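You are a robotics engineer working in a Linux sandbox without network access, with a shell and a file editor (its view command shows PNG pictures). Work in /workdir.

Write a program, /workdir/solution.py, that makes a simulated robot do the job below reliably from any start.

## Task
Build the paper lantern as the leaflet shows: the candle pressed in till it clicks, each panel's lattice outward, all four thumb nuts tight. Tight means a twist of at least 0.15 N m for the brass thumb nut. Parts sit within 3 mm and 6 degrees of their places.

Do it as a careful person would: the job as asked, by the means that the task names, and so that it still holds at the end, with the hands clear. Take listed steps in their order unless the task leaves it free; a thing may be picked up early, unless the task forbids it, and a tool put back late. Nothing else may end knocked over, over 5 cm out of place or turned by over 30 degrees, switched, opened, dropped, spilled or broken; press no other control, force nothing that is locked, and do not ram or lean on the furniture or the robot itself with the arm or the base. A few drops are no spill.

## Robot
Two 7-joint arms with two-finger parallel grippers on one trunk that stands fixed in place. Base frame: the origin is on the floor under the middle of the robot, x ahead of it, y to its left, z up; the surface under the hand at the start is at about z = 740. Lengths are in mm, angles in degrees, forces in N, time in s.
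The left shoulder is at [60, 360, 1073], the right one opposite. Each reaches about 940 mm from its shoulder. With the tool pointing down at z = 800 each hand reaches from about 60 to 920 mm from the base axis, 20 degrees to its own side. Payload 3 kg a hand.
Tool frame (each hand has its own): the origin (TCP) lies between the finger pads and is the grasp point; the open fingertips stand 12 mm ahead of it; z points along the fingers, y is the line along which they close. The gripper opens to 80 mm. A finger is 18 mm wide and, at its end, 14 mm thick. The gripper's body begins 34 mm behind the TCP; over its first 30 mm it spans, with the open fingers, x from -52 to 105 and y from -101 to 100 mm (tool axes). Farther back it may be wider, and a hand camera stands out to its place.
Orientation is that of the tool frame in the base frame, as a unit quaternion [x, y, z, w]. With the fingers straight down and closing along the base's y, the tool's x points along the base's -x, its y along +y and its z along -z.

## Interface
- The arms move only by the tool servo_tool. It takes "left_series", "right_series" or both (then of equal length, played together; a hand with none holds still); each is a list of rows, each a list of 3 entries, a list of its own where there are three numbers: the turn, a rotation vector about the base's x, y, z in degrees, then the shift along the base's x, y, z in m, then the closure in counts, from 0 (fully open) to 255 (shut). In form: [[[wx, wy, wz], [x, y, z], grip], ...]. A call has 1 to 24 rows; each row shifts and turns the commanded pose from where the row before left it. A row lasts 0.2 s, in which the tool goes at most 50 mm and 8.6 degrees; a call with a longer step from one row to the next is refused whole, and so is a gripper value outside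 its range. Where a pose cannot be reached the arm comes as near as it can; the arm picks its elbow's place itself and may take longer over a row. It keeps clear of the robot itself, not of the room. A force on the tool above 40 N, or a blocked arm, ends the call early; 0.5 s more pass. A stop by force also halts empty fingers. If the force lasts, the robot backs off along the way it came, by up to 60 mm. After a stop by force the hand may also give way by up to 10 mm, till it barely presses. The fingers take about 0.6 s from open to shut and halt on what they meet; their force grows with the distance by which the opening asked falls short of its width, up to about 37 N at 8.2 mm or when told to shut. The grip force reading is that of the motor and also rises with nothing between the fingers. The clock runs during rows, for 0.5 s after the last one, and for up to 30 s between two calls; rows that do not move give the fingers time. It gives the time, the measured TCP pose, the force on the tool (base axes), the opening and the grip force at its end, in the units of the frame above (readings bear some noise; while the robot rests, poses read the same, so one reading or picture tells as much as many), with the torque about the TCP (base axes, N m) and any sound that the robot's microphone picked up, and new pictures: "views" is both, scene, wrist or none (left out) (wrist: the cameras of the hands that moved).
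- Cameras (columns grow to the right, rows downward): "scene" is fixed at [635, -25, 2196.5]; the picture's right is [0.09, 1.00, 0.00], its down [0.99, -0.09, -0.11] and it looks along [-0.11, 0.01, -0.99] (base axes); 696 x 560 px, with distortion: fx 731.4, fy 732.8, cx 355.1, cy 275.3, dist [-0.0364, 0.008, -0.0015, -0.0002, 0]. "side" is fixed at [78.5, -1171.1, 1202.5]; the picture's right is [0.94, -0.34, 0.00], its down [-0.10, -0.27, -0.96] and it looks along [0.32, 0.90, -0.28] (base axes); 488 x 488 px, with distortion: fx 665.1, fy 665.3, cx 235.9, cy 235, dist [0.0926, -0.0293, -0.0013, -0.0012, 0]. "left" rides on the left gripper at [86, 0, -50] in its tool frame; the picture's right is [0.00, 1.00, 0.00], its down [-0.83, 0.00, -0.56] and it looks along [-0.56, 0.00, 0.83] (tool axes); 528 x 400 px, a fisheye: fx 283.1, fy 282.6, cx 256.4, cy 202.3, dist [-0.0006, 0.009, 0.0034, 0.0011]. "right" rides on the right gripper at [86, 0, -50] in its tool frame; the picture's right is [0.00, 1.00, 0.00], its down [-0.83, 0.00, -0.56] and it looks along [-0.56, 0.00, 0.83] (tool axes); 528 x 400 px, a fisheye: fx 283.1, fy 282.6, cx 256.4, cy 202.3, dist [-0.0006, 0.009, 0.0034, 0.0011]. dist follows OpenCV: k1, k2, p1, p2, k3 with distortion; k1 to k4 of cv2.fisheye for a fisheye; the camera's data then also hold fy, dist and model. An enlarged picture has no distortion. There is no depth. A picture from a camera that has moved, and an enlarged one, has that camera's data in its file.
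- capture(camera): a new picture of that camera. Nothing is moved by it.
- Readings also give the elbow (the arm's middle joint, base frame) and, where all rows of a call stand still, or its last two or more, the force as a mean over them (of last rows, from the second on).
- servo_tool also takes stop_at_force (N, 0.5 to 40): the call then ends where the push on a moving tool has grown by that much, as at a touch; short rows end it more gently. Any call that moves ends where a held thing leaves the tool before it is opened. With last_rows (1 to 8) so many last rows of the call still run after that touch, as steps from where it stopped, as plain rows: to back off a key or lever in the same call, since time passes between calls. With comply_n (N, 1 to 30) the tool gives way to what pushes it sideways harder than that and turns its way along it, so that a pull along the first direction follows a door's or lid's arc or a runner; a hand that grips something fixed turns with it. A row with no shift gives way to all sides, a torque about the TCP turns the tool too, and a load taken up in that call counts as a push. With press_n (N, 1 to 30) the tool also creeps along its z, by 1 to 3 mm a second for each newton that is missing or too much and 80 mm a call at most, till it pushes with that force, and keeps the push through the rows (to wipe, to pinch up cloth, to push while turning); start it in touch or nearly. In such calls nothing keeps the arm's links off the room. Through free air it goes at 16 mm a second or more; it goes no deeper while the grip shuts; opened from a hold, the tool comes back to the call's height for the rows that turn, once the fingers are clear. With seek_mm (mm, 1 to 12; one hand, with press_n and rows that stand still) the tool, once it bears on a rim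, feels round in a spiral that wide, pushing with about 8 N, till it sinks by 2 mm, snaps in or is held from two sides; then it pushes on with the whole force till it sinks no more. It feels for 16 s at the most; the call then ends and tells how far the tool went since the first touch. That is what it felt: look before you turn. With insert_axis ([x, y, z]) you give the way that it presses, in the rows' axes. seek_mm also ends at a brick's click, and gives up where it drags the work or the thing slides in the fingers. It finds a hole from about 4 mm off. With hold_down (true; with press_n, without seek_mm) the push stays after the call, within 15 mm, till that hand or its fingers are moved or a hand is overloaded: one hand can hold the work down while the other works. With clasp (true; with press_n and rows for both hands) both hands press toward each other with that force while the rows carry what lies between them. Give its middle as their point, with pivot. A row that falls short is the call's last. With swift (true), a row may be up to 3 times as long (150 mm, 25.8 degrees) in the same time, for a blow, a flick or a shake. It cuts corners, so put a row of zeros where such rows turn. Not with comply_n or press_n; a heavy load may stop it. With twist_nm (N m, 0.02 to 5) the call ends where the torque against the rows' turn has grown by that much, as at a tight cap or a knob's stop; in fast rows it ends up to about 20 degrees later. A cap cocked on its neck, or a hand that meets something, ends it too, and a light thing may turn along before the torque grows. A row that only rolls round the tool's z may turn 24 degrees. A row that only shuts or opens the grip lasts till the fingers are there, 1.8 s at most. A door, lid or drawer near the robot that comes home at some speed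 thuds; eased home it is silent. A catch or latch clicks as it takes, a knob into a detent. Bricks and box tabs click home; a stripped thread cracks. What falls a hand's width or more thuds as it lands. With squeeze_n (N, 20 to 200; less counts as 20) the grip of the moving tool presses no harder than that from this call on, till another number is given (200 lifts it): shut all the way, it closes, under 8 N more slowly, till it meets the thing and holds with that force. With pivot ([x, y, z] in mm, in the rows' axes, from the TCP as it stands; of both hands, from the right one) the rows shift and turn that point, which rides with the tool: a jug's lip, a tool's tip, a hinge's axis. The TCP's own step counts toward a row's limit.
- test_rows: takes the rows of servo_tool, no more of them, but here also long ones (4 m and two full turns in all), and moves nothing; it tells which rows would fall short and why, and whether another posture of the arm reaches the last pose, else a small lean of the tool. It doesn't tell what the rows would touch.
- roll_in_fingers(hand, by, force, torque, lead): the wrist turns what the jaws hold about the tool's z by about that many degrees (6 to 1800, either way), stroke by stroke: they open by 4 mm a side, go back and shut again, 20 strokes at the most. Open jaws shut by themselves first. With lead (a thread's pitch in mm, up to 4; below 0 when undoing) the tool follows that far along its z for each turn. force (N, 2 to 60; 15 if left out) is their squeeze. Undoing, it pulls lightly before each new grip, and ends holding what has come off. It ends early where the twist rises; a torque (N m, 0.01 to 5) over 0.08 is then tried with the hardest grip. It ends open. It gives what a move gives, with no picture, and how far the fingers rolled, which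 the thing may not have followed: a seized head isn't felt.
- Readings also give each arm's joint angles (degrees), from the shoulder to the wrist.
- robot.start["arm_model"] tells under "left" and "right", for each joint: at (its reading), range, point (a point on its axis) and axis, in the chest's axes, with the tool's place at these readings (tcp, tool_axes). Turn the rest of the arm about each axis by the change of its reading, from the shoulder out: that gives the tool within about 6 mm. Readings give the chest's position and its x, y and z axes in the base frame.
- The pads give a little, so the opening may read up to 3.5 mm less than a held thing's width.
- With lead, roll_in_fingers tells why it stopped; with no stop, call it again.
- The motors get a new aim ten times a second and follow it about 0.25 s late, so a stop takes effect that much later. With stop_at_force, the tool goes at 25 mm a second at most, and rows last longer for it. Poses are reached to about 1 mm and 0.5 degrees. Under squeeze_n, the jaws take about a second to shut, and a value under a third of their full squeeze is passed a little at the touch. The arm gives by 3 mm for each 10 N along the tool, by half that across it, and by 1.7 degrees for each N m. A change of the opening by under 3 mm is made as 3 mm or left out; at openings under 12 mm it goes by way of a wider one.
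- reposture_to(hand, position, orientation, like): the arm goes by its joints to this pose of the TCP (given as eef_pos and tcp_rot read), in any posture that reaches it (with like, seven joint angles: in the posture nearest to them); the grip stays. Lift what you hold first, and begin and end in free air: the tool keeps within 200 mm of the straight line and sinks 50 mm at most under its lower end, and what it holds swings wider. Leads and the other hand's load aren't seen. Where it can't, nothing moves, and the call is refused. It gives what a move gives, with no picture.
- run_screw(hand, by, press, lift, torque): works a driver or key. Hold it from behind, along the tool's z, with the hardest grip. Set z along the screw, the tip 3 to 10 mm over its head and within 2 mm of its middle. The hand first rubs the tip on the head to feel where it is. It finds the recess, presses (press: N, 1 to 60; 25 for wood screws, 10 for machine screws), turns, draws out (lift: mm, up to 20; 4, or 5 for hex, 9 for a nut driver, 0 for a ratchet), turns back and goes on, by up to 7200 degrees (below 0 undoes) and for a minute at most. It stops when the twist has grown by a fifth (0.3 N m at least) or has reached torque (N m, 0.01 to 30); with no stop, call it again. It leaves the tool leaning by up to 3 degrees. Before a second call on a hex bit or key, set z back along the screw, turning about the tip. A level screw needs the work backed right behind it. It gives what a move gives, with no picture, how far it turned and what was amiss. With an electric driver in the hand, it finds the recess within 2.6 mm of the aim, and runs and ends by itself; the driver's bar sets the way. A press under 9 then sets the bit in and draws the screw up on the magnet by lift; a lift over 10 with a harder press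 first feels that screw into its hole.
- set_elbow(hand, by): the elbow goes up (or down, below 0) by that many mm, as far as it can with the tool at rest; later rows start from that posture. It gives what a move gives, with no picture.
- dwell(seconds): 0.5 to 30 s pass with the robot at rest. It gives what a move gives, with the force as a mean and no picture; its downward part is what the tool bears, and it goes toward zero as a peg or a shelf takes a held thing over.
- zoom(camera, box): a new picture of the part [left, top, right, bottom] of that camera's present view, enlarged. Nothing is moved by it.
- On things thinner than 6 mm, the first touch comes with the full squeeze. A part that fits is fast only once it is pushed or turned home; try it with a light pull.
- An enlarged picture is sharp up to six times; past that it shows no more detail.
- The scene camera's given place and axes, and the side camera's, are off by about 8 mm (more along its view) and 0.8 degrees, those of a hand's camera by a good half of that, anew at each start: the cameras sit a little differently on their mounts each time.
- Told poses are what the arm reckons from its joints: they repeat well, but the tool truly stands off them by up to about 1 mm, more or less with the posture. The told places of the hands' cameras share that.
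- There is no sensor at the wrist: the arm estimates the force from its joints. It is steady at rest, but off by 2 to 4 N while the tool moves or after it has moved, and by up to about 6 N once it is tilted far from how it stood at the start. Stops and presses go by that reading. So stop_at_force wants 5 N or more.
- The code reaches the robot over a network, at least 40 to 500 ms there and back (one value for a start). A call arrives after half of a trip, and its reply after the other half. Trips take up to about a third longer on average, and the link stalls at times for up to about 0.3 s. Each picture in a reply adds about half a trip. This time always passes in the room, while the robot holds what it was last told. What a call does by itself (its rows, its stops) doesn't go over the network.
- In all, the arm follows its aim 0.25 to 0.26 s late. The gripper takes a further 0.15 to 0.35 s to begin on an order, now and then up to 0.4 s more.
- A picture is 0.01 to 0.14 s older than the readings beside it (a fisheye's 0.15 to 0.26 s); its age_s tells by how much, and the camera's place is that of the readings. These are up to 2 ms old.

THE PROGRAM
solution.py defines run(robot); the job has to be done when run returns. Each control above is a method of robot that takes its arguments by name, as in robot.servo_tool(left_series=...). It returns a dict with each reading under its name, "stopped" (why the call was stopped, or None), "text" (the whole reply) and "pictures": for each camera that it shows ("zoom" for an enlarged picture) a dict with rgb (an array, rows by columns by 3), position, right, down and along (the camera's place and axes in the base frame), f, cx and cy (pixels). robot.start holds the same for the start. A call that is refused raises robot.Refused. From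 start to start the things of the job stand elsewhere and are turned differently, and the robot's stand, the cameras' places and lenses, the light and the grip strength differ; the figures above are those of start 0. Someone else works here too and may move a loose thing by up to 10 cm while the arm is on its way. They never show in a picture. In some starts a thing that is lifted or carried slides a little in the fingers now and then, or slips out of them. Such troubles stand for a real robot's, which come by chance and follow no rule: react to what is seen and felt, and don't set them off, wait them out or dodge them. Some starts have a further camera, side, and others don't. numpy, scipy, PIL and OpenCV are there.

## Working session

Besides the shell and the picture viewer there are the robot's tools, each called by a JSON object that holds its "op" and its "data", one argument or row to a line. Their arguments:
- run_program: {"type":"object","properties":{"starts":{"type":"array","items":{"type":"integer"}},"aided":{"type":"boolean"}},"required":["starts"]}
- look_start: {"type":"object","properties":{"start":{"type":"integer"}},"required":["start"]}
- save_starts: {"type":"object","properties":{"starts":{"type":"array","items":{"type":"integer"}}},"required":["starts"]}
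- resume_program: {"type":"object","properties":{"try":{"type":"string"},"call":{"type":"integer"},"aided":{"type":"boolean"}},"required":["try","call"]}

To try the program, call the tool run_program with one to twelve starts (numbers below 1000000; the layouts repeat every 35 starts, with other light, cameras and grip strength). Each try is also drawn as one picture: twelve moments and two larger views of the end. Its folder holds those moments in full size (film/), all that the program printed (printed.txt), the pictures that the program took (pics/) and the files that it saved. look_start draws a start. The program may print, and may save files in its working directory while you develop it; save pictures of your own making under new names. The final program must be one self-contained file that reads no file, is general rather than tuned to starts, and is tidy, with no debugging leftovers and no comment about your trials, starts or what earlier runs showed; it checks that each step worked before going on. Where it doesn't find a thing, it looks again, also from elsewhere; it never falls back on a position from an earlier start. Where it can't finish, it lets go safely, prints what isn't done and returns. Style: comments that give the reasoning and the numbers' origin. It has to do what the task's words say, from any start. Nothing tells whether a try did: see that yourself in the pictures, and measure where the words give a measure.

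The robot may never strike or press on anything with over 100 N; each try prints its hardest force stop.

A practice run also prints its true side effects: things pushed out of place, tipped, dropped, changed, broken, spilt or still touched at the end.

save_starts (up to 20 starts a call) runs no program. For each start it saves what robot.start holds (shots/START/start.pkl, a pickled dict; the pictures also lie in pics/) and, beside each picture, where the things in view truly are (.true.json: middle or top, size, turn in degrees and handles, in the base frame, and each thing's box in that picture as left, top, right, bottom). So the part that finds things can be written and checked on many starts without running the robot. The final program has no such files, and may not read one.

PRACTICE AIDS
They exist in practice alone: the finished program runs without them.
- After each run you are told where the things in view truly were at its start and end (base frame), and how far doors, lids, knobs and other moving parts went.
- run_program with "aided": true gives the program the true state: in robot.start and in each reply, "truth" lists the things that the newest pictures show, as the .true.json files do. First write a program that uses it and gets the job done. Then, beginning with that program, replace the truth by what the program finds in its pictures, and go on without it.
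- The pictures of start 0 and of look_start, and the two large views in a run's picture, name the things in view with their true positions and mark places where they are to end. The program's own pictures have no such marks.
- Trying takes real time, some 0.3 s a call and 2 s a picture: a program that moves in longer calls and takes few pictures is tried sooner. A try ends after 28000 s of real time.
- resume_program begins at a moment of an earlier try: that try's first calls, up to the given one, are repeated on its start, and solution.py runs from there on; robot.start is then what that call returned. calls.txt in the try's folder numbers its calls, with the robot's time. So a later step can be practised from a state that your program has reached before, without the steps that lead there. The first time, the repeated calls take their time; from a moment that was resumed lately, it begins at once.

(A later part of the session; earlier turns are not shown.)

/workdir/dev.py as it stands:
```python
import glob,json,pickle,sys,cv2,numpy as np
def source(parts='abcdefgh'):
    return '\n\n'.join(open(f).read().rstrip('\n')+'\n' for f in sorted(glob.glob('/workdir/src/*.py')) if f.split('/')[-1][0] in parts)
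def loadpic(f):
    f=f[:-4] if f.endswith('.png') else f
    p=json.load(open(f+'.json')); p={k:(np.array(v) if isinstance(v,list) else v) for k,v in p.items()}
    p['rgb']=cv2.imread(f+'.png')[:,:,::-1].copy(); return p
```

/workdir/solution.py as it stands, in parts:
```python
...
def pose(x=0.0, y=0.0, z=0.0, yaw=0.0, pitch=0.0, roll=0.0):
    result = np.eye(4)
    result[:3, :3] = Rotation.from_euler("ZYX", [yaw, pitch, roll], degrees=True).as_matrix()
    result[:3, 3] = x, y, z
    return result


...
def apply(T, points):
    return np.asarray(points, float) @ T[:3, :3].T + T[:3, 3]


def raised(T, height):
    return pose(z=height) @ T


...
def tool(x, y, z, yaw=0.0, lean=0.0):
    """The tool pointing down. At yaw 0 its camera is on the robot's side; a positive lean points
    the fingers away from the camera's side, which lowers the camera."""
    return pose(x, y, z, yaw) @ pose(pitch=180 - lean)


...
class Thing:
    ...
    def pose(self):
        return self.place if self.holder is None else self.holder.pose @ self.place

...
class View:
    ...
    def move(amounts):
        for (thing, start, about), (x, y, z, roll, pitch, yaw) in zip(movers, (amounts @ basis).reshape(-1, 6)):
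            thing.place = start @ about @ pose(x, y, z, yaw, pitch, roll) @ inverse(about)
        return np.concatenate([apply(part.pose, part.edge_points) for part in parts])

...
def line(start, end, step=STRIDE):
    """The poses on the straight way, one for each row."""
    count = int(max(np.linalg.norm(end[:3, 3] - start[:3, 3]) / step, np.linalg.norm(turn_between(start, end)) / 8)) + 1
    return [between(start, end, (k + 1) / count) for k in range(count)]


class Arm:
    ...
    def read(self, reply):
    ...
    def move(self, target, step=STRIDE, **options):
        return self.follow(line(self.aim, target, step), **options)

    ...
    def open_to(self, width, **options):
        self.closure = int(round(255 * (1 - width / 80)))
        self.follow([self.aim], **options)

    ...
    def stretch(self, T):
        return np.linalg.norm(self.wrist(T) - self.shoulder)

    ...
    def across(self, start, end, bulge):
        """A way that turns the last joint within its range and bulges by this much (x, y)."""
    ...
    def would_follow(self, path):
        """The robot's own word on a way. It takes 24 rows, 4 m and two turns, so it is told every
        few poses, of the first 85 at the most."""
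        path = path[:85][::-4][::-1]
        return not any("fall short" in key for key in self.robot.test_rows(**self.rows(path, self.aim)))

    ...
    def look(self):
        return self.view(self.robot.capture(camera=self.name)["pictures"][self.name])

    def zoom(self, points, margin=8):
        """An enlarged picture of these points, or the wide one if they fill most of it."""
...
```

View /workdir/view/m.png

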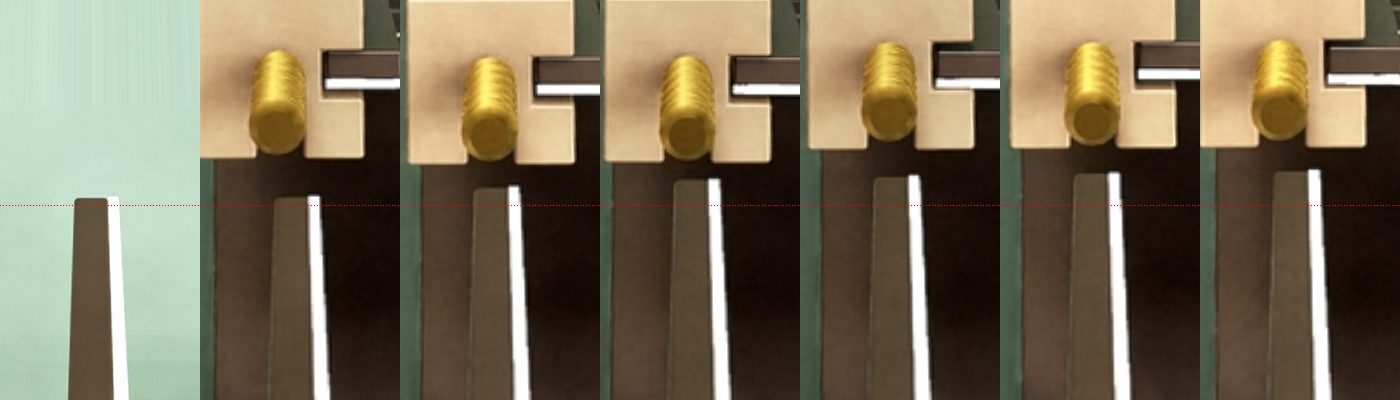

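```bash
cd /workdir
cat > e10.py <<'E'
def run(robot):
    import warnings; np.set_printoptions(precision=1,suppress=True)
    A=[Arm(robot,'right'),Arm(robot,'left')]
    for a in A:
        a.move(raised(a.aim,1120-a.aim[2,3])); a.move(tool(400,560*a.side,1120))
    for a in A:
        a.move(tool(480,400*a.side,1100,lean=-40)); a.rest(); a.look()
        for o in (70,20):
            a.open_to(o); a.rest()
            a.zoom(apply(a.hand.pose,[(x,y,z) for x in(-10,10) for y in (-o/2-16,o/2+16) for z in(-8,13)]),4); print(a.name,a.opening,end='; ')
        a.move(tool(400,560*a.side,1120))
    if robot.start['left_eef_pos'][0]!=627.2: return
    a=A[0]
    for z,yaw,lean in ((756,0,0),(756,0,30),(756,180,-30),(756,180,-42),(756,180,-55),(756,-150,-42),(890,0,0),(890,0,40),(890,180,-40)):
        lo,hi=700,1000
        for k in range(7):
            d=(lo+hi)/2; T=pose(60,-360,0,14)@tool(d,0,z,yaw,lean)
            way=a.across(a.aim,pose(60,-360,0,14)@tool(650,0,z+100,yaw,lean),np.zeros(2)); way+=line(way[-1],T)
            if a.would_follow(way): lo=d; S=a.stretch(T)
            else: hi=d
        print('\n',z,yaw,lean,round(lo),'stretch',round(S),end='')
E
python3 - <<'E'
from dev import source
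open('/workdir/solution.py','w').write(source('abcd')+open('/workdir/e10.py').read())
E
```

```text
(no output)
```

{"op": "run_program", "data": {
  "starts": [0,5]
}}

```text
start 0: the program crashed; ended at 11 s after 5 calls; force stops 0; side effects: none; picture: runs/023_start0/film.png
truly, at the start (base frame, mm): lantern base middle [503.0, -68.0, 760.0], turned 88.0 degrees; lantern post middle [644.0, -164.0, 835.0], turned 16.0 degrees; paper panel middle [642.0, 225.0, 812.0], turned -100.0 degrees; lantern post middle [660.0, -221.0, 835.0], turned -74.0 degrees; paper panel middle [686.0, 217.0, 812.0], turned -100.0 degrees; lantern post middle [718.0, -205.0, 835.0], turned 106.0 degrees; paper panel middle [721.0, 211.0, 812.0], turned -100.0 degrees; lantern post middle [701.0, -147.0, 835.0], turned -164.0 degrees; paper panel middle [764.0, 204.0, 812.0], turned -100.0 degrees; lantern top frame middle [440.0, 354.0, 747.0], turned -92.0 degrees; candle middle [461.0, -413.0, 758.0], turned -143.0 degrees; brass thumb nut middle [752.0, 6.0, 748.0], turned -92.0 degrees; brass thumb nut middle [545.0, -182.0, 748.0], turned -176.0 degrees; brass thumb nut middle [671.0, -336.0, 748.0], turned -168.0 degrees; brass thumb nut middle [697.0, -45.0, 748.0], turned 90.0 degrees; panel stand middle [703.0, 214.0, 753.0], turned -100.0 degrees
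truly, at the end (base frame, mm): lantern base middle [503.0, -68.0, 760.0], turned 88.0 degrees; lantern post middle [644.0, -164.0, 835.0], turned 16.0 degrees; paper panel middle [642.0, 225.0, 812.0], turned -100.0 degrees; lantern post middle [660.0, -221.0, 835.0], turned -74.0 degrees; paper panel middle [686.0, 217.0, 812.0], turned -100.0 degrees; lantern post middle [718.0, -205.0, 835.0], turned 106.0 degrees; paper panel middle [721.0, 211.0, 812.0], turned -100.0 degrees; lantern post middle [701.0, -147.0, 835.0], turned -164.0 degrees; paper panel middle [764.0, 204.0, 812.0], turned -100.0 degrees; lantern top frame middle [440.0, 354.0, 747.0], turned -92.0 degrees; candle middle [461.0, -413.0, 758.0], turned -143.0 degrees; brass thumb nut middle [752.0, 6.0, 748.0], turned -92.0 degrees; brass thumb nut middle [545.0, -182.0, 748.0], turned -176.0 degrees; brass thumb nut middle [671.0, -336.0, 748.0], turned -168.0 degrees; brass thumb nut middle [697.0, -45.0, 748.0], turned 90.0 degrees
Traceback (most recent call last):
  File "solution.py", line 800, in run
    a.move(tool(480,400*a.side,1100,lean=-40)); a.rest(); a.look()
                                                ^^^^^^
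AttributeError: 'Arm' object has no attribute 'rest'. Did you mean: 'wrist'?

start 5: the program crashed; ended at 11 s after 5 calls; force stops 0; side effects: none; picture: runs/023_start5/film.png
truly, at the start (base frame, mm): lantern base middle [723.0, -10.0, 760.0], turned -176.0 degrees; lantern post middle [728.0, -172.0, 835.0], turned 11.0 degrees; paper panel middle [646.0, 167.0, 812.0], turned -88.0 degrees; lantern post middle [740.0, -230.0, 835.0], turned -79.0 degrees; paper panel middle [690.0, 169.0, 812.0], turned -88.0 degrees; lantern post middle [799.0, -218.0, 835.0], turned 101.0 degrees; paper panel middle [726.0, 170.0, 812.0], turned -88.0 degrees; lantern post middle [787.0, -160.0, 835.0], turned -169.0 degrees; paper panel middle [770.0, 172.0, 812.0], turned -88.0 degrees; lantern top frame middle [830.0, 365.0, 747.0], turned 85.0 degrees; candle middle [582.0, -377.0, 758.0], turned 77.0 degrees; brass thumb nut middle [838.0, 24.0, 748.0], turned 150.0 degrees; brass thumb nut middle [804.0, -364.0, 748.0], turned -28.0 degrees; brass thumb nut middle [891.0, -297.0, 748.0], turned -92.0 degrees; brass thumb nut middle [584.0, -215.0, 748.0], turned 148.0 degrees; panel stand middle [708.0, 170.0, 753.0], turned -88.0 degrees
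truly, at the end (base frame, mm): lantern base middle [723.0, -10.0, 760.0], turned -176.0 degrees; lantern post middle [728.0, -172.0, 835.0], turned 11.0 degrees; paper panel middle [646.0, 167.0, 812.0], turned -88.0 degrees; lantern post middle [740.0, -230.0, 835.0], turned -79.0 degrees; paper panel middle [690.0, 169.0, 812.0], turned -88.0 degrees; lantern post middle [799.0, -218.0, 835.0], turned 101.0 degrees; paper panel middle [726.0, 170.0, 812.0], turned -88.0 degrees; lantern post middle [787.0, -160.0, 835.0], turned -169.0 degrees; paper panel middle [770.0, 172.0, 812.0], turned -88.0 degrees; lantern top frame middle [830.0, 365.0, 747.0], turned 85.0 degrees; candle middle [582.0, -377.0, 758.0], turned 77.0 degrees; brass thumb nut middle [838.0, 24.0, 748.0], turned 150.0 degrees; brass thumb nut middle [804.0, -364.0, 748.0], turned -28.0 degrees; brass thumb nut middle [891.0, -297.0, 748.0], turned -92.0 degrees; brass thumb nut middle [584.0, -215.0, 748.0], turned 148.0 degrees
Traceback (most recent call last):
  File "solution.py", line 800, in run
    a.move(tool(480,400*a.side,1100,lean=-40)); a.rest(); a.look()
                                                ^^^^^^
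AttributeError: 'Arm' object has no attribute 'rest'. Did you mean: 'wrist'?
```

```bash
cd /workdir; ls; wc -l src/*
```

```text
build.py
cam.py
dev.py
devlayer.py
e1.py
e10.py
e2.py
e3.py
e4.py
e5.py
e6.py
e7.py
e8.py
e9.py
exp.py
explib.py
lib0.py
mont.py
pics
runs
shots
solution.py
src
start0
t1.py
t_dbg.py
t_lay.py
t_plan.py
t_reach.py
t_survey.py
truth.py
tw.py
view
  207 src/a_geometry.py
  133 src/b_camera.py
  268 src/c_vision.py
  179 src/d_arm.py
  159 src/e_plan.py
  197 src/f_bench.py
  266 src/g_job.py
  188 src/h_lantern.py
 1597 total
```

```bash
cd /workdir; cat src/a_geometry.py src/b_camera.py
```

```text
"""Builds the paper lantern: candle, four posts, four panels, top frame, four thumb nuts.

The program keeps a model of every part (a few convex solids each). The hand cameras find the
parts by matching that model to their pictures, first coarsely by colour, then by edges. The same
model serves to choose grips that the arm can reach and that keep the hand off everything else.
Lengths are in mm, angles in degrees, forces in N; a pose is a 4 x 4 matrix.
"""
import cv2
import numpy as np
from scipy import ndimage
from scipy.spatial.transform import Rotation

# ---------------------------------------------------------------------------------------------
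# Poses
# ---------------------------------------------------------------------------------------------


def pose(x=0.0, y=0.0, z=0.0, yaw=0.0, pitch=0.0, roll=0.0):
    result = np.eye(4)
    result[:3, :3] = Rotation.from_euler("ZYX", [yaw, pitch, roll], degrees=True).as_matrix()
    result[:3, 3] = x, y, z
    return result


def inverse(T):
    result = np.eye(4)
    result[:3, :3] = T[:3, :3].T
    result[:3, 3] = -T[:3, :3].T @ T[:3, 3]
    return result


def apply(T, points):
    return np.asarray(points, float) @ T[:3, :3].T + T[:3, 3]


def raised(T, height):
    return pose(z=height) @ T


def turned(T, yaw):
    """About the vertical through its own origin."""
    return pose(*T[:3, 3], yaw) @ pose(*-T[:3, 3]) @ T


def yaw_of(T):
    return np.degrees(np.arctan2(T[1, 0], T[0, 0]))


def tilt_of(T):
    return np.degrees(np.arccos(np.clip(T[2, 2], -1, 1)))


def turn_between(start, end):
    """The rotation vector (degrees, base axes) that turns one pose into the other."""
    return Rotation.from_matrix(end[:3, :3] @ start[:3, :3].T).as_rotvec(degrees=True)


def distance(a, b):
    """Between two poses, as seen from above."""
    return np.linalg.norm(a[:2, 3] - b[:2, 3])


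def unit(vectors):
    return vectors / np.maximum(np.linalg.norm(vectors, axis=-1, keepdims=True), 1e-9)


def tool(x, y, z, yaw=0.0, lean=0.0):
    """The tool pointing down. At yaw 0 its camera is on the robot's side; a positive lean points
    the fingers away from the camera's side, which lowers the camera."""
    return pose(x, y, z, yaw) @ pose(pitch=180 - lean)


def tool_yaw(T):
    return np.degrees(np.arctan2(-T[0, 1], T[1, 1]))


# ---------------------------------------------------------------------------------------------
# The parts, as measured in enlarged pictures
# ---------------------------------------------------------------------------------------------

TABLE = 740.0
GREEN, DARK, WOOD, PALE, BRASS, WHITE, BLACK, HAND = range(8)


class Solid:
    """An upright convex prism of one material."""

    def __init__(self, material, outline, bottom, top):
        self.material = material
        outline = np.asarray(outline, float)
        count = len(outline)
        low = np.c_[outline, np.full(count, bottom)]
        high = np.c_[outline, np.full(count, top)]
        sides = np.roll(low, -1, axis=0) - low
        self.corners = np.r_[low, high]
        self.normals = np.r_[unit(np.cross(sides, [0, 0, 1])), [[0, 0, -1], [0, 0, 1]]]
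        self.offsets = np.r_[(self.normals[:count] * low).sum(1), -bottom, top]
        edges = zip(np.r_[low, high, low], np.r_[low + sides, high + sides, high])
        points, tangents = [], []
        for a, b in edges:
            length = np.linalg.norm(b - a)
            samples = int(np.clip(length / 2.5, 4 if count == 4 else 1, 30))
            if length > 0.9:
                points.append(a + np.outer((np.arange(samples) + 0.5) / samples, b - a))
                tangents.append(np.tile((b - a) / length, (samples, 1)))
        self.edge_points = np.concatenate(points) if points else np.empty((0, 3))
        self.edge_tangents = np.concatenate(tangents) if points else np.empty((0, 3))
        # What the hand has to keep off: the edges, and rings across the top.
        rim = self.edge_points[self.edge_points[:, 2] == top][::4]
        self.surface = np.concatenate([self.edge_points[::2], self.corners]
                                      + [rim + share * (high.mean(0) - rim) for share in (0.25, 0.5, 0.75)])


def box(material, x, y, z):
    """Each of x, y, z is a range, or a width around zero."""
    (x0, x1), (y0, y1), (z0, z1) = [(-r / 2, r / 2) if np.isscalar(r) else sorted(r) for r in (x, y, z)]
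    return Solid(material, [(x0, y0), (x1, y0), (x1, y1), (x0, y1)], z0, z1)


def drum(material, diameter, z, x=0.0, y=0.0):
    count = int(np.clip(diameter * 1.5, 10, 32))
    angles = np.arange(count) * 2 * np.pi / count
    radius = diameter / (1 + np.cos(np.pi / count))
    return Solid(material, np.c_[x + radius * np.cos(angles), y + radius * np.sin(angles)], *z)


PITCH = 60.0          # the posts stand this far from the lantern's middle, both ways
BASE_TOP = 30.0
CUP_RIM = 41.0
CANDLE_LENGTH = 55.0
POST_LENGTH = 130.0   # from the shoulder to the top of the wood
TENON = 18.0
STUD_TOP = 152.0      # over the post's shoulder
PANEL_HEIGHT = 129.0
FRAME_THICKNESS = 14.0
NUT_HEIGHT = 17.0
CORNERS = [(-1, -1), (1, -1), (1, 1), (-1, 1)]

# A part's origin is the middle of the face that it stands on; a post's is at its shoulder.
# A post's grooves face its +x and +y, a panel's lattice its -y, a candle's wick its +z.
SHAPES = {
    "base": [box(DARK, 150, 150, (0, BASE_TOP)), drum(BRASS, 44.5, (BASE_TOP, CUP_RIM))]
    + [box(BLACK, (53.5 * i, 66.5 * i), (53.5 * j, 66.5 * j), (29.9, 30.01)) for i, j in CORNERS],
    "candle": [drum(WHITE, 36, (2, CANDLE_LENGTH - 2)), drum(WHITE, 33, (0, CANDLE_LENGTH))],
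    "post": [box(WOOD, 20, 20, (0, POST_LENGTH)), box(WOOD, 12, 12, (3 - TENON, 0)),
             drum(BRASS, 6, (POST_LENGTH, STUD_TOP - 1.5)), drum(BRASS, 3.6, (POST_LENGTH, STUD_TOP))],
    "panel": [box(DARK, 109, (-2.25, 1.25), (0, PANEL_HEIGHT)), box(WHITE, 109, (1.25, 2.25), (0, PANEL_HEIGHT))],
    "frame": [box(DARK, 150, (49 * i, 75 * i), (0, FRAME_THICKNESS)) for i in (-1, 1)]
    + [box(DARK, (49 * i, 75 * i), 98, (0, FRAME_THICKNESS)) for i in (-1, 1)]
    + [drum(BLACK, 8, (13.9, 14.01), PITCH * i, PITCH * j) for i, j in CORNERS],
    "nut": [drum(BRASS, 24.2, (5, NUT_HEIGHT - 1.5)), drum(BRASS, 22, (4, NUT_HEIGHT)), drum(BRASS, 16, (0, 4))],
    "post stand": [box(PALE, 110, 110, (0, 28))],
    "panel stand": [box(PALE, 135, 160, (0, 26))],
}


class Thing:
    """A part at a pose. One that sits in another (its holder) moves with that one."""

    def __init__(self, kind, place, holder=None, solids=None):
        self.kind, self.place, self.holder = kind, place, holder
        self.solids = SHAPES[kind] if solids is None else solids
        self.edge_points = np.concatenate([np.empty((0, 3))] + [solid.edge_points for solid in self.solids])
        self.edge_tangents = np.concatenate([np.empty((0, 3))] + [solid.edge_tangents for solid in self.solids])

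    @property
    def pose(self):
        return self.place if self.holder is None else self.holder.pose @ self.place

    @pose.setter
    def pose(self, T):
        self.place = T if self.holder is None else inverse(self.holder.pose) @ T

    def hand_to(self, holder):
        T = self.pose
        self.holder = holder
        self.pose = T

    def sits_in(self, other):
        return self.holder is not None and (self.holder is other or self.holder.sits_in(other))

    def middle(self):
        corners = self.corners()
        return (corners.min(0) + corners.max(0)) / 2

    def corners(self):
        return apply(self.pose, np.concatenate([solid.corners for solid in self.solids]))


def cast(origin, directions, things):
    """The material that each ray meets first (the table if nothing else), and how far off."""
    reach = np.full(len(directions), np.inf)
    material = np.full(len(directions), GREEN)
    for thing in things:
        back = inverse(thing.pose)
        start, rays = apply(back, origin), directions @ back[:3, :3].T
        for solid in thing.solids:
            middle = solid.corners.mean(0) - start
            radius = np.linalg.norm(solid.corners - start - middle, axis=1).max()
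            near = np.flatnonzero(middle @ middle - (rays @ middle) ** 2 < radius ** 2)
            slope = rays[near] @ solid.normals.T
            steps = (solid.offsets - solid.normals @ start) / np.where(np.abs(slope) < 1e-9, 1e-9, slope)
            enter = np.where(slope < 0, steps, -np.inf).max(1)
            leave = np.where(slope >= 0, steps, np.inf).min(1)
            hit = (enter < leave) & (enter > 0) & (enter < reach[near])
            reach[near[hit]], material[near[hit]] = enter[hit], solid.material
    return material, reach
# ---------------------------------------------------------------------------------------------
# Pictures
# ---------------------------------------------------------------------------------------------

# The hand camera on its mount as it is told (columns: right, down, along, place in the tool frame).
MOUNT = np.array([[0, -0.8269, -0.5624, 86.3], [1, 0, 0, 0], [0, -0.5624, 0.8269, -50], [0, 0, 0, 1]])

# Pictures are scaled so that the table has this colour. Each material then has a typical
# log(R/G), log(G/B) and log(G/table's G); the first two rise in shade. Per material: the three
# means, the slopes of the first two against the third, and the three spreads.
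TABLE_COLOUR = np.array([120.0, 145.0, 115.0])
COLOURS = np.array([
    [-0.18, 0.22, -0.10, 0.00, -0.03, 0.030, 0.06, 0.45],   # GREEN
    [0.26, 0.30, -1.10, -0.12, -0.13, 0.085, 0.09, 0.60],   # DARK
    [0.29, 0.48, -0.50, -0.17, -0.25, 0.055, 0.08, 0.45],   # WOOD
    [0.07, 0.32, 0.10, -0.09, -0.17, 0.040, 0.06, 0.40],    # PALE
    [0.42, 1.30, -1.00, -0.10, 0.00, 0.200, 0.42, 0.65],    # BRASS
    [-0.03, 0.10, 0.45, -0.03, -0.20, 0.040, 0.07, 0.30],   # WHITE
    [0.00, 0.10, -2.30, 0.00, 0.00, 0.150, 0.18, 0.65],     # BLACK
], np.float32)


def likelihoods(rgb):
    """How well each colour suits each material; the last entry stands for anything else."""
    red, green, blue = np.moveaxis(np.log(rgb + 4), -1, 0)[..., None]
    shade = green - np.log(np.float32(TABLE_COLOUR[1])) - COLOURS[:, 2]
    misfit = (((red - green - COLOURS[:, 0] - COLOURS[:, 3] * shade) / COLOURS[:, 5]) ** 2
              + ((green - blue - COLOURS[:, 1] - COLOURS[:, 4] * shade) / COLOURS[:, 6]) ** 2
              + (shade / COLOURS[:, 7]) ** 2)
    density = (1 + misfit / 8) ** -5.5 / COLOURS[:, 5:].prod(1)
    return np.concatenate([density, np.full_like(red, 0.3)], -1)


def told_pose(picture):
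    T = np.eye(4)
    T[:3, :3] = Rotation.from_matrix(np.c_[picture["right"], picture["down"], picture["along"]]).as_matrix()
    T[:3, 3] = picture["position"]
    return T


def colour_balance(picture):
    """The gains that give the table its colour, from a wide picture that it fills for the most part."""
    rgb = picture["rgb"][40:280, 100:-100].reshape(-1, 3).astype(float) + 1
    greenish = (rgb[:, 1] > 1.01 * rgb[:, 0]) & (rgb[:, 1] > 1.12 * rgb[:, 2])
    return TABLE_COLOUR / np.median(rgb[greenish] if greenish.mean() > 0.1 else rgb, axis=0)


class Lens:
    """Maps points in the camera's axes to pixels (of the fisheye, or of an enlargement)."""

    def __init__(self, picture):
        self.focal = np.array([picture["f"], picture.get("fy", picture["f"])])
        self.middle = np.array([picture["cx"], picture["cy"]])
        self.size = np.array(picture["rgb"].shape[1::-1])
        self.fisheye = picture["dist"] if picture.get("model") == "fisheye" else None

    def project(self, points):
        radius = np.maximum(np.hypot(points[..., 0], points[..., 1]), 1e-9)
        angle = np.arctan2(radius, points[..., 2])
        if self.fisheye is None:
            spread = np.tan(np.minimum(angle, 1.5))
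        else:
            spread = angle * np.polyval([*self.fisheye[::-1], 1], angle ** 2)
        return self.middle + self.focal * points[..., :2] * (spread / radius)[..., None]


class View:
    """A hand camera's picture with its colour cast taken out, and where the camera was."""

    def __init__(self, picture, mount, balance, screens):
        self.lens = Lens(picture)
        self.tool = told_pose(picture) @ inverse(MOUNT)
        self.mount = mount
        self.rgb = (picture["rgb"] * balance).astype(np.float32)
        self.screens = [Thing("hand", self.tool, solids=screens)]   # the hand hides things too
        self._materials = None

    @property
    def camera(self):
        return self.tool @ self.mount.pose

    @property
    def materials(self):
        """For each pixel, the chance that it shows each material."""
        if self._materials is None:
            odds = likelihoods(cv2.GaussianBlur(self.rgb, (0, 0), 0.7))
            self._materials = odds / odds.sum(-1, keepdims=True)
        return self._materials

    def project(self, points):
        return self.lens.project(apply(inverse(self.camera), points))

    def shows(self, pixels):
        inside = ((pixels >= 1) & (pixels <= self.lens.size - 2)).all(-1)
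        if self.lens.fisheye is not None:   # the fisheye's corners are black
            inside &= np.linalg.norm((pixels - self.lens.middle) / self.lens.focal, axis=-1) < 1.05
        return inside

    def colours(self, pixels):
        """Pixels come as rows by columns by 2."""
        grid = pixels.astype(np.float32)
        return cv2.remap(self.rgb, grid[..., 0], grid[..., 1], cv2.INTER_LINEAR, borderMode=cv2.BORDER_REPLICATE)

    def cast(self, points, things):
        origin = self.camera[:3, 3]
        return cast(origin, unit(points - origin), [*things, *self.screens])

    def uncovered(self, things):
        """The pixels that neither the hand nor one of these things takes up."""
        free = np.ones(self.rgb.shape[:2], np.uint8)
        for thing in [*things, *self.screens]:
            for solid in thing.solids:
                points = apply(inverse(self.camera) @ thing.pose, np.r_[solid.corners, solid.edge_points])
                points = points[points[:, 2] > 0.2 * np.linalg.norm(points, axis=1)]
                if len(points) > 2:
                    cv2.fillConvexPoly(free, cv2.convexHull(np.round(self.lens.project(points)).astype(np.int32)), 0)
        return free > 0

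    def look_up(self, points, uncovered):
        """The pixel (row, column) of each point, and whether the picture tells anything there."""
        pixels = self.project(points)
        columns, rows = np.moveaxis(np.clip(np.round(pixels), 0, self.lens.size - 1).astype(int), -1, 0)
        return rows, columns, self.shows(pixels) & uncovered[rows, columns]


def hand_solids(opening):
    """What the camera sees of its own hand. The pads are exact, the rest is a cover."""
    solids = [box(HAND, 60, 210, (-100, -29))]
    for side in (-1, 1):
        inner = side * opening / 2
        solids += [box(HAND, 18.4, (inner, inner + side * 14.5), (-7, 11)),
                   box(HAND, 23, (inner + side * 7, inner + side * 28), (-34, -5))]
    return solids
```

```bash
cd /workdir; cat src/c_vision.py
```

```text
# ---------------------------------------------------------------------------------------------
# Finding things by their colours
# ---------------------------------------------------------------------------------------------

CELL = 5.0
GRID = np.stack(np.meshgrid(np.arange(200, 1150, CELL), np.arange(-800, 800, CELL), indexing="ij"), -1)


def grid_at(height):
    return np.concatenate([GRID, np.full((*GRID.shape[:2], 1), height)], -1)


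def material_map(views, things, material, height):
    """For each cell of the table: the views' summed chances of that material at that height,
    and how many views show the cell past the known things."""
    total, count = np.zeros(GRID.shape[:2]), np.zeros(GRID.shape[:2])
    for view in views:
        rows, columns, shown = view.look_up(grid_at(height), view.uncovered(things))
        total += view.materials[rows, columns, material] * shown
        count += shown
    return total, count


def appearance(view, group):
    """Sample points of the group as this view would see it, and of the table right around it:
    their places, materials and weights. Small patches weigh more than their area."""
    origin = view.camera[:3, 3]
    corners = np.concatenate([thing.corners() for thing in group])
    shadow = origin + (corners - origin) * ((origin[2] - TABLE) / np.maximum(origin[2] - corners[:, 2:], 20))
    askew = pose(yaw=yaw_of(group[0].pose) + 17)   # so that no row of samples runs along an edge
    shadow = apply(inverse(askew), shadow)
    low, high = shadow.min(0) - 10, shadow.max(0) + 10
    step = np.sqrt(np.prod((high - low)[:2]) / 900)
    x, y = np.meshgrid(np.arange(low[0], high[0], step), np.arange(low[1], high[1], step))
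    spots = apply(askew, np.c_[x.ravel(), y.ravel(), np.full(x.size, TABLE)])
    rays = unit(spots - origin)
    material, reach = cast(origin, rays, group)
    hit = np.isfinite(reach)
    used = ndimage.binary_dilation(hit.reshape(x.shape), iterations=max(2, int(7 / step))).ravel()
    spots[hit] = origin + rays[hit] * reach[hit, None]
    weights = np.bincount(material[used])[material[used]] ** -0.5
    return spots[used], material[used], weights / weights.sum()


def match(views, masks, group, shifts):
    """How well the group, shifted over the table by each of these, suits the views: 0 to 1."""
    total, seen = 0.05, 0.15   # a place that no view shows scores a third
    for view, uncovered in zip(views, masks):
        points, material, weights = appearance(view, group)
        rows, columns, shown = view.look_up(points + shifts[:, None], uncovered)
        total = total + (view.materials[rows, columns, material] * shown) @ weights
        seen = seen + shown @ weights
    return total / seen


def settle_on(views, masks, group, radius, symmetry):
    """Moves the group to its best match within that radius, in ever finer steps; gives the score."""
    thing = group[0]
    turns = np.arange(-symmetry / 2, symmetry / 2, 15.0) if symmetry else [0]
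    for step in (radius / 4, radius / 10, min(radius / 24, 1.5)):
        span = np.arange(-4, 5) * step if step > radius / 5 else np.arange(-2, 3) * step
        shifts = np.array([(x, y, 0) for x in span for y in span])
        middle, start, best = pose(*thing.corners().mean(0)), thing.pose, (-1, None)
        for turn in turns:
            thing.pose = middle @ pose(yaw=turn) @ inverse(middle) @ start
            scores = match(views, masks, group, shifts)
            if scores.max() > best[0]:
                best = scores.max(), pose(*shifts[scores.argmax()]) @ thing.pose
        thing.pose = best[1]
        if symmetry:
            turns = np.arange(-2, 3) * (turns[1] - turns[0]) / 3
    return best[0]


# Per kind: the material that gives it away and that material's height over the table, the size
# of the patch, and the turn after which the thing looks the same (0: any).
CLUES = {
    "post stand": (PALE, 28, 100, 90), "panel stand": (PALE, 26, 130, 180), "base": (DARK, 30, 130, 90),
    "frame": (DARK, 14, 150, 90), "candle": (WHITE, 25, 35, 180), "nut": (BRASS, 13, 20, 0),
    "post": (WOOD, 15, 50, 180), "panel": (WHITE, 4, 100, 180),
}


def search(views, group, others, where):
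    """Moves the group to where it suits the views best among these cells; gives the score."""
    thing = group[0]
    material, height, size, symmetry = CLUES[thing.kind]
    total, count = material_map(views, others, material, TABLE + height)
    green, green_count = material_map(views, others, GREEN, TABLE)
    # A likely place has much of the material, and table around it.
    promise = ndimage.uniform_filter(total / (count + 0.1), int(size / CELL))
    promise *= ndimage.uniform_filter(green / (green_count + 0.1), int(2 * size / CELL))
    promise *= where
    masks = [view.uncovered(others) for view in views]
    start, best = thing.pose, (0.0, thing.pose)
    middle = thing.corners().mean(0)
    for _ in range(6):
        if promise.max() < 0.02 or best[0] > 0.85:
            break
        spot = GRID[np.unravel_index(promise.argmax(), promise.shape)]
        promise[np.linalg.norm(GRID - spot, axis=-1) < 0.6 * size] = 0
        thing.pose = pose(*(spot - middle[:2])) @ start
        score = settle_on(views, masks, group, 0.45 * size, symmetry)
        if score > best[0]:
            best = score, thing.pose
    thing.pose = best[1]
    return best[0]


# ---------------------------------------------------------------------------------------------
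# Measuring things by their edges
# ---------------------------------------------------------------------------------------------

PROFILE = np.arange(-15, 16)


def find_edges(view, points, tangents, things, span):
    """For the model's edge points that this view shows between two materials: their indices,
    their directions across the edge in the picture, pixels per mm, and where the picture has
    such an edge within span mm (with a weight, 0 where it has none)."""
    origin = view.camera[:3, 3]
    index = np.flatnonzero(view.shows(view.project(points)))
    across = np.cross(tangents[index], unit(points[index] - origin))
    slanted = np.linalg.norm(across, axis=1) > 0.15
    index, across = index[slanted], unit(across[slanted])
    first, first_reach = view.cast(points[index] - 0.04 * across, things)
    second, second_reach = view.cast(points[index] + 0.04 * across, things)
    nearest = np.minimum(first_reach, second_reach) - np.linalg.norm(points[index] - origin, axis=1)
    usable = (first != second) & (first != HAND) & (second != HAND) & (np.abs(nearest) < 4.0)
    index, across, first, second = index[usable], across[usable], first[usable], second[usable]
    if not len(index):
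        return None
    pixels = view.project(points[index])
    along = unit(view.project(points[index] + 0.5 * tangents[index]) - pixels)
    normal = view.project(points[index] + across) - pixels
    normal -= along * (normal * along).sum(1, keepdims=True)
    scale = np.linalg.norm(normal, axis=1)
    normal = unit(normal)
    step = np.maximum(span * scale / 12, 0.8)
    line = pixels[:, None] + normal[:, None] * (step[:, None] * PROFILE)[..., None]
    colours = np.mean([view.colours(line + k * along[:, None]) for k in (-2, -1, 0, 1, 2)], axis=0)
    # An edge is a peak of the colour's change, with the first material before it and the second after.
    change = np.linalg.norm(colours[:, 2:] - colours[:, :-2], axis=2)
    odds = np.log(likelihoods(colours) + 0.3)
    rows = np.arange(len(index))
    verdict = odds[rows, :, first] - odds[rows, :, second]
    plausible = np.clip((verdict[:, :-6] - verdict[:, 6:]) / 3 - 0.2, 0, 1)
    before, peak, after = change[:, 1:-3], change[:, 2:-2], change[:, 3:-1]
    offsets = step[:, None] * PROFILE[3:-3]
    nearness = np.exp(-0.5 * (offsets / np.maximum(0.7 * span * scale, 1.5)[:, None]) ** 2)
    merit = np.sqrt(peak) * plausible * nearness * (peak >= before) * (peak > after) * (peak > 5)
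    merit *= view.shows(line[:, :-6]) & view.shows(line[:, 6:])
    best = merit.argmax(1)
    before, peak, after = before[rows, best], peak[rows, best], after[rows, best]
    found = offsets[rows, best] + step * 0.5 * (after - before) / np.maximum(2 * peak - before - after, 1e-3)
    weight = (merit[rows, best] > 0.3) * plausible[rows, best] * np.minimum(peak / 20, 1)
    return index, normal, scale, pixels + normal * (found * (weight > 0))[:, None], weight


def fit(views, unknowns, things, span, parts=None):
    """Moves things till their edges lie on those in the views; gives each part's share that do.

    unknowns: for each thing to move, how far it may be off along and about the axes of its own
    frame, or of a pose given as a third entry. things: all that may hide them or lie behind them.
    parts: the things whose edges count, if not the unknowns.
    """
    parts = parts or [unknown[0] for unknown in unknowns]
    things = list({id(thing): thing for thing in [*parts, *things]}.values())
    owner = np.concatenate([np.full(len(part.edge_points), k) for k, part in enumerate(parts)])
    movers = [(thing, thing.place, inverse(thing.pose) @ about[0] if about else np.eye(4))
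              for thing, _, *about in unknowns]
    freedom = np.concatenate([unknown[1] for unknown in unknowns]).astype(float)
    basis = np.diag(freedom)[freedom > 0]
    change = np.zeros(len(basis))

    def move(amounts):
        for (thing, start, about), (x, y, z, roll, pitch, yaw) in zip(movers, (amounts @ basis).reshape(-1, 6)):
            thing.place = start @ about @ pose(x, y, z, yaw, pitch, roll) @ inverse(about)
        return np.concatenate([apply(part.pose, part.edge_points) for part in parts])

    def misses(amounts):
        points = move(amounts)
        return np.concatenate([((view.project(points[index]) - target) * normal).sum(1) / scale
                               for view, (index, normal, scale, target, _) in seen])

    for span in np.geomspace(span, 0.5, max(2, int(np.log2(span) + 3))):
        points = move(change)
        tangents = np.concatenate([part.edge_tangents @ part.pose[:3, :3].T for part in parts])
        seen = [(view, find_edges(view, points, tangents, things, span)) for view in views]
        seen = [(view, edges) for view, edges in seen if edges is not None]
        if not seen:
            return np.zeros(len(parts))
        index, scale, weight = (np.concatenate([edges[k] for _, edges in seen]) for k in (0, 2, 4))
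        noise = np.hypot(0.1, 0.4 / scale)
        for _ in range(4):
            miss = misses(change)
            slope = np.stack([(misses(change + 0.01 * e) - miss) / 0.01 for e in np.eye(len(basis))], 1)
            trust = weight / noise ** 2 / (1 + (miss / np.hypot(1.5 * noise, span / 4)) ** 2) ** 2
            # Neighbouring samples err alike, so a part's count as no more than 40 for each view.
            trust *= np.minimum(1, 40 * len(seen) / np.bincount(owner[index])[owner[index]])
            change -= np.linalg.solve(slope.T @ (trust[:, None] * slope) + np.eye(len(basis)),
                                      slope.T @ (trust * miss) + change)
    agree = (weight > 0) & (np.abs(misses(change)) < 0.3 + 2.5 * noise)
    return np.bincount(owner[index], agree, len(parts)) / np.maximum(np.bincount(owner[index], None, len(parts)), 8)


# ---------------------------------------------------------------------------------------------
# Which way round a part is
# ---------------------------------------------------------------------------------------------


def brightness(view, points, things):
    """The picture's log brightness at these points, nan where something hides them."""
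    pixels = view.project(points)
    hidden = view.cast(points, things)[1] < np.linalg.norm(points - view.camera[:3, 3], axis=1) - 0.5
    return np.where(view.shows(pixels) & ~hidden, np.log(view.colours(pixels[None])[0].mean(1) + 4), np.nan)


def contrast(view, frame, marks, flank, things):
    """How much these marks differ from what lies flank mm to either side of them, along the frame's
    y; for the marks that the view shows."""
    left, middle, right = (brightness(view, apply(frame, np.add(marks, [0, side * flank, 0])), things)
                           for side in (-1, 0, 1))
    contrasts = np.minimum(np.abs(middle - left), np.abs(middle - right))
    return contrasts[np.isfinite(contrasts)]


def groove_turn(views, post, things):
    """The turn that brings the model's grooves onto the post's, or None if the views don't tell.
    A groove shows as a dark strip in a face and as a dark notch in the top; plain wood varies by
    a few percent. Of two opposite faces just one has a groove."""
    notch = [(x, y, POST_LENGTH) for x in (6.5, 7.5, 8.5) for y in (-1, 0, 1)]
    strip = [(10, y, z) for z in range(30, 125, 10) for y in (-1, 1)]
    evidence = np.zeros(4)
    for side in range(4):
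        for view in views:
            for marks in (notch, strip):
                contrasts = contrast(view, post.pose @ pose(yaw=90 * side), marks, 6.5, things)
                if len(contrasts) > 5:
                    evidence[side] += np.clip(np.median(contrasts) / 0.15 - 1, -1, 1)
    x, y = evidence[:2] - evidence[2:]
    return None if min(abs(x), abs(y)) < 0.6 else np.degrees(np.arctan2(np.sign(y), np.sign(x))) - 45


def wick_turn(views, candle, things):
    """0 if the lying candle's wick is where the model has it, 180 if at the other end, else None.
    It is a pale stub, 5 mm long, against the table."""
    evidence = np.zeros(2)
    for end, (face, outward) in enumerate(((CANDLE_LENGTH, 1), (0, -1))):
        for view in views:
            lines = [contrast(view, candle.pose, [(0, y, face + outward * z) for z in (2.5, 3, 3.5, 4)], 3, things)
                     for y in np.arange(-1.5, 1.6, 0.5)]
            evidence[end] = max([evidence[end]] + [np.median(line) for line in lines if len(line) > 1])
    return None if evidence.max() < 0.1 + 2 * evidence.min() else 180 * evidence.argmax()


def lattice_turn(views, panel, things):
    """0 if the panel's lattice is where the model has it, 180 if on the other face, else None.
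    The lattice has a dark border; the paper covers the other face all over."""
    evidence = []
    for side in (-1, 1):
        border = apply(panel.pose, [(x, 2.25 * side, PANEL_HEIGHT - 4) for x in range(-45, 46, 5)])
        for view in views:
            shades = brightness(view, border, things)
            slant = abs(unit(view.camera[:3, 3] - border[9]) @ panel.pose[:3, 1])
            if np.isfinite(shades).sum() > 8 and slant > 0.25:
                evidence.append(-side * np.clip((np.log(100) - np.nanmedian(shades)) / 0.3, -1, 1))
    return None if abs(sum(evidence)) < 0.6 else 180 * (sum(evidence) < 0)
```

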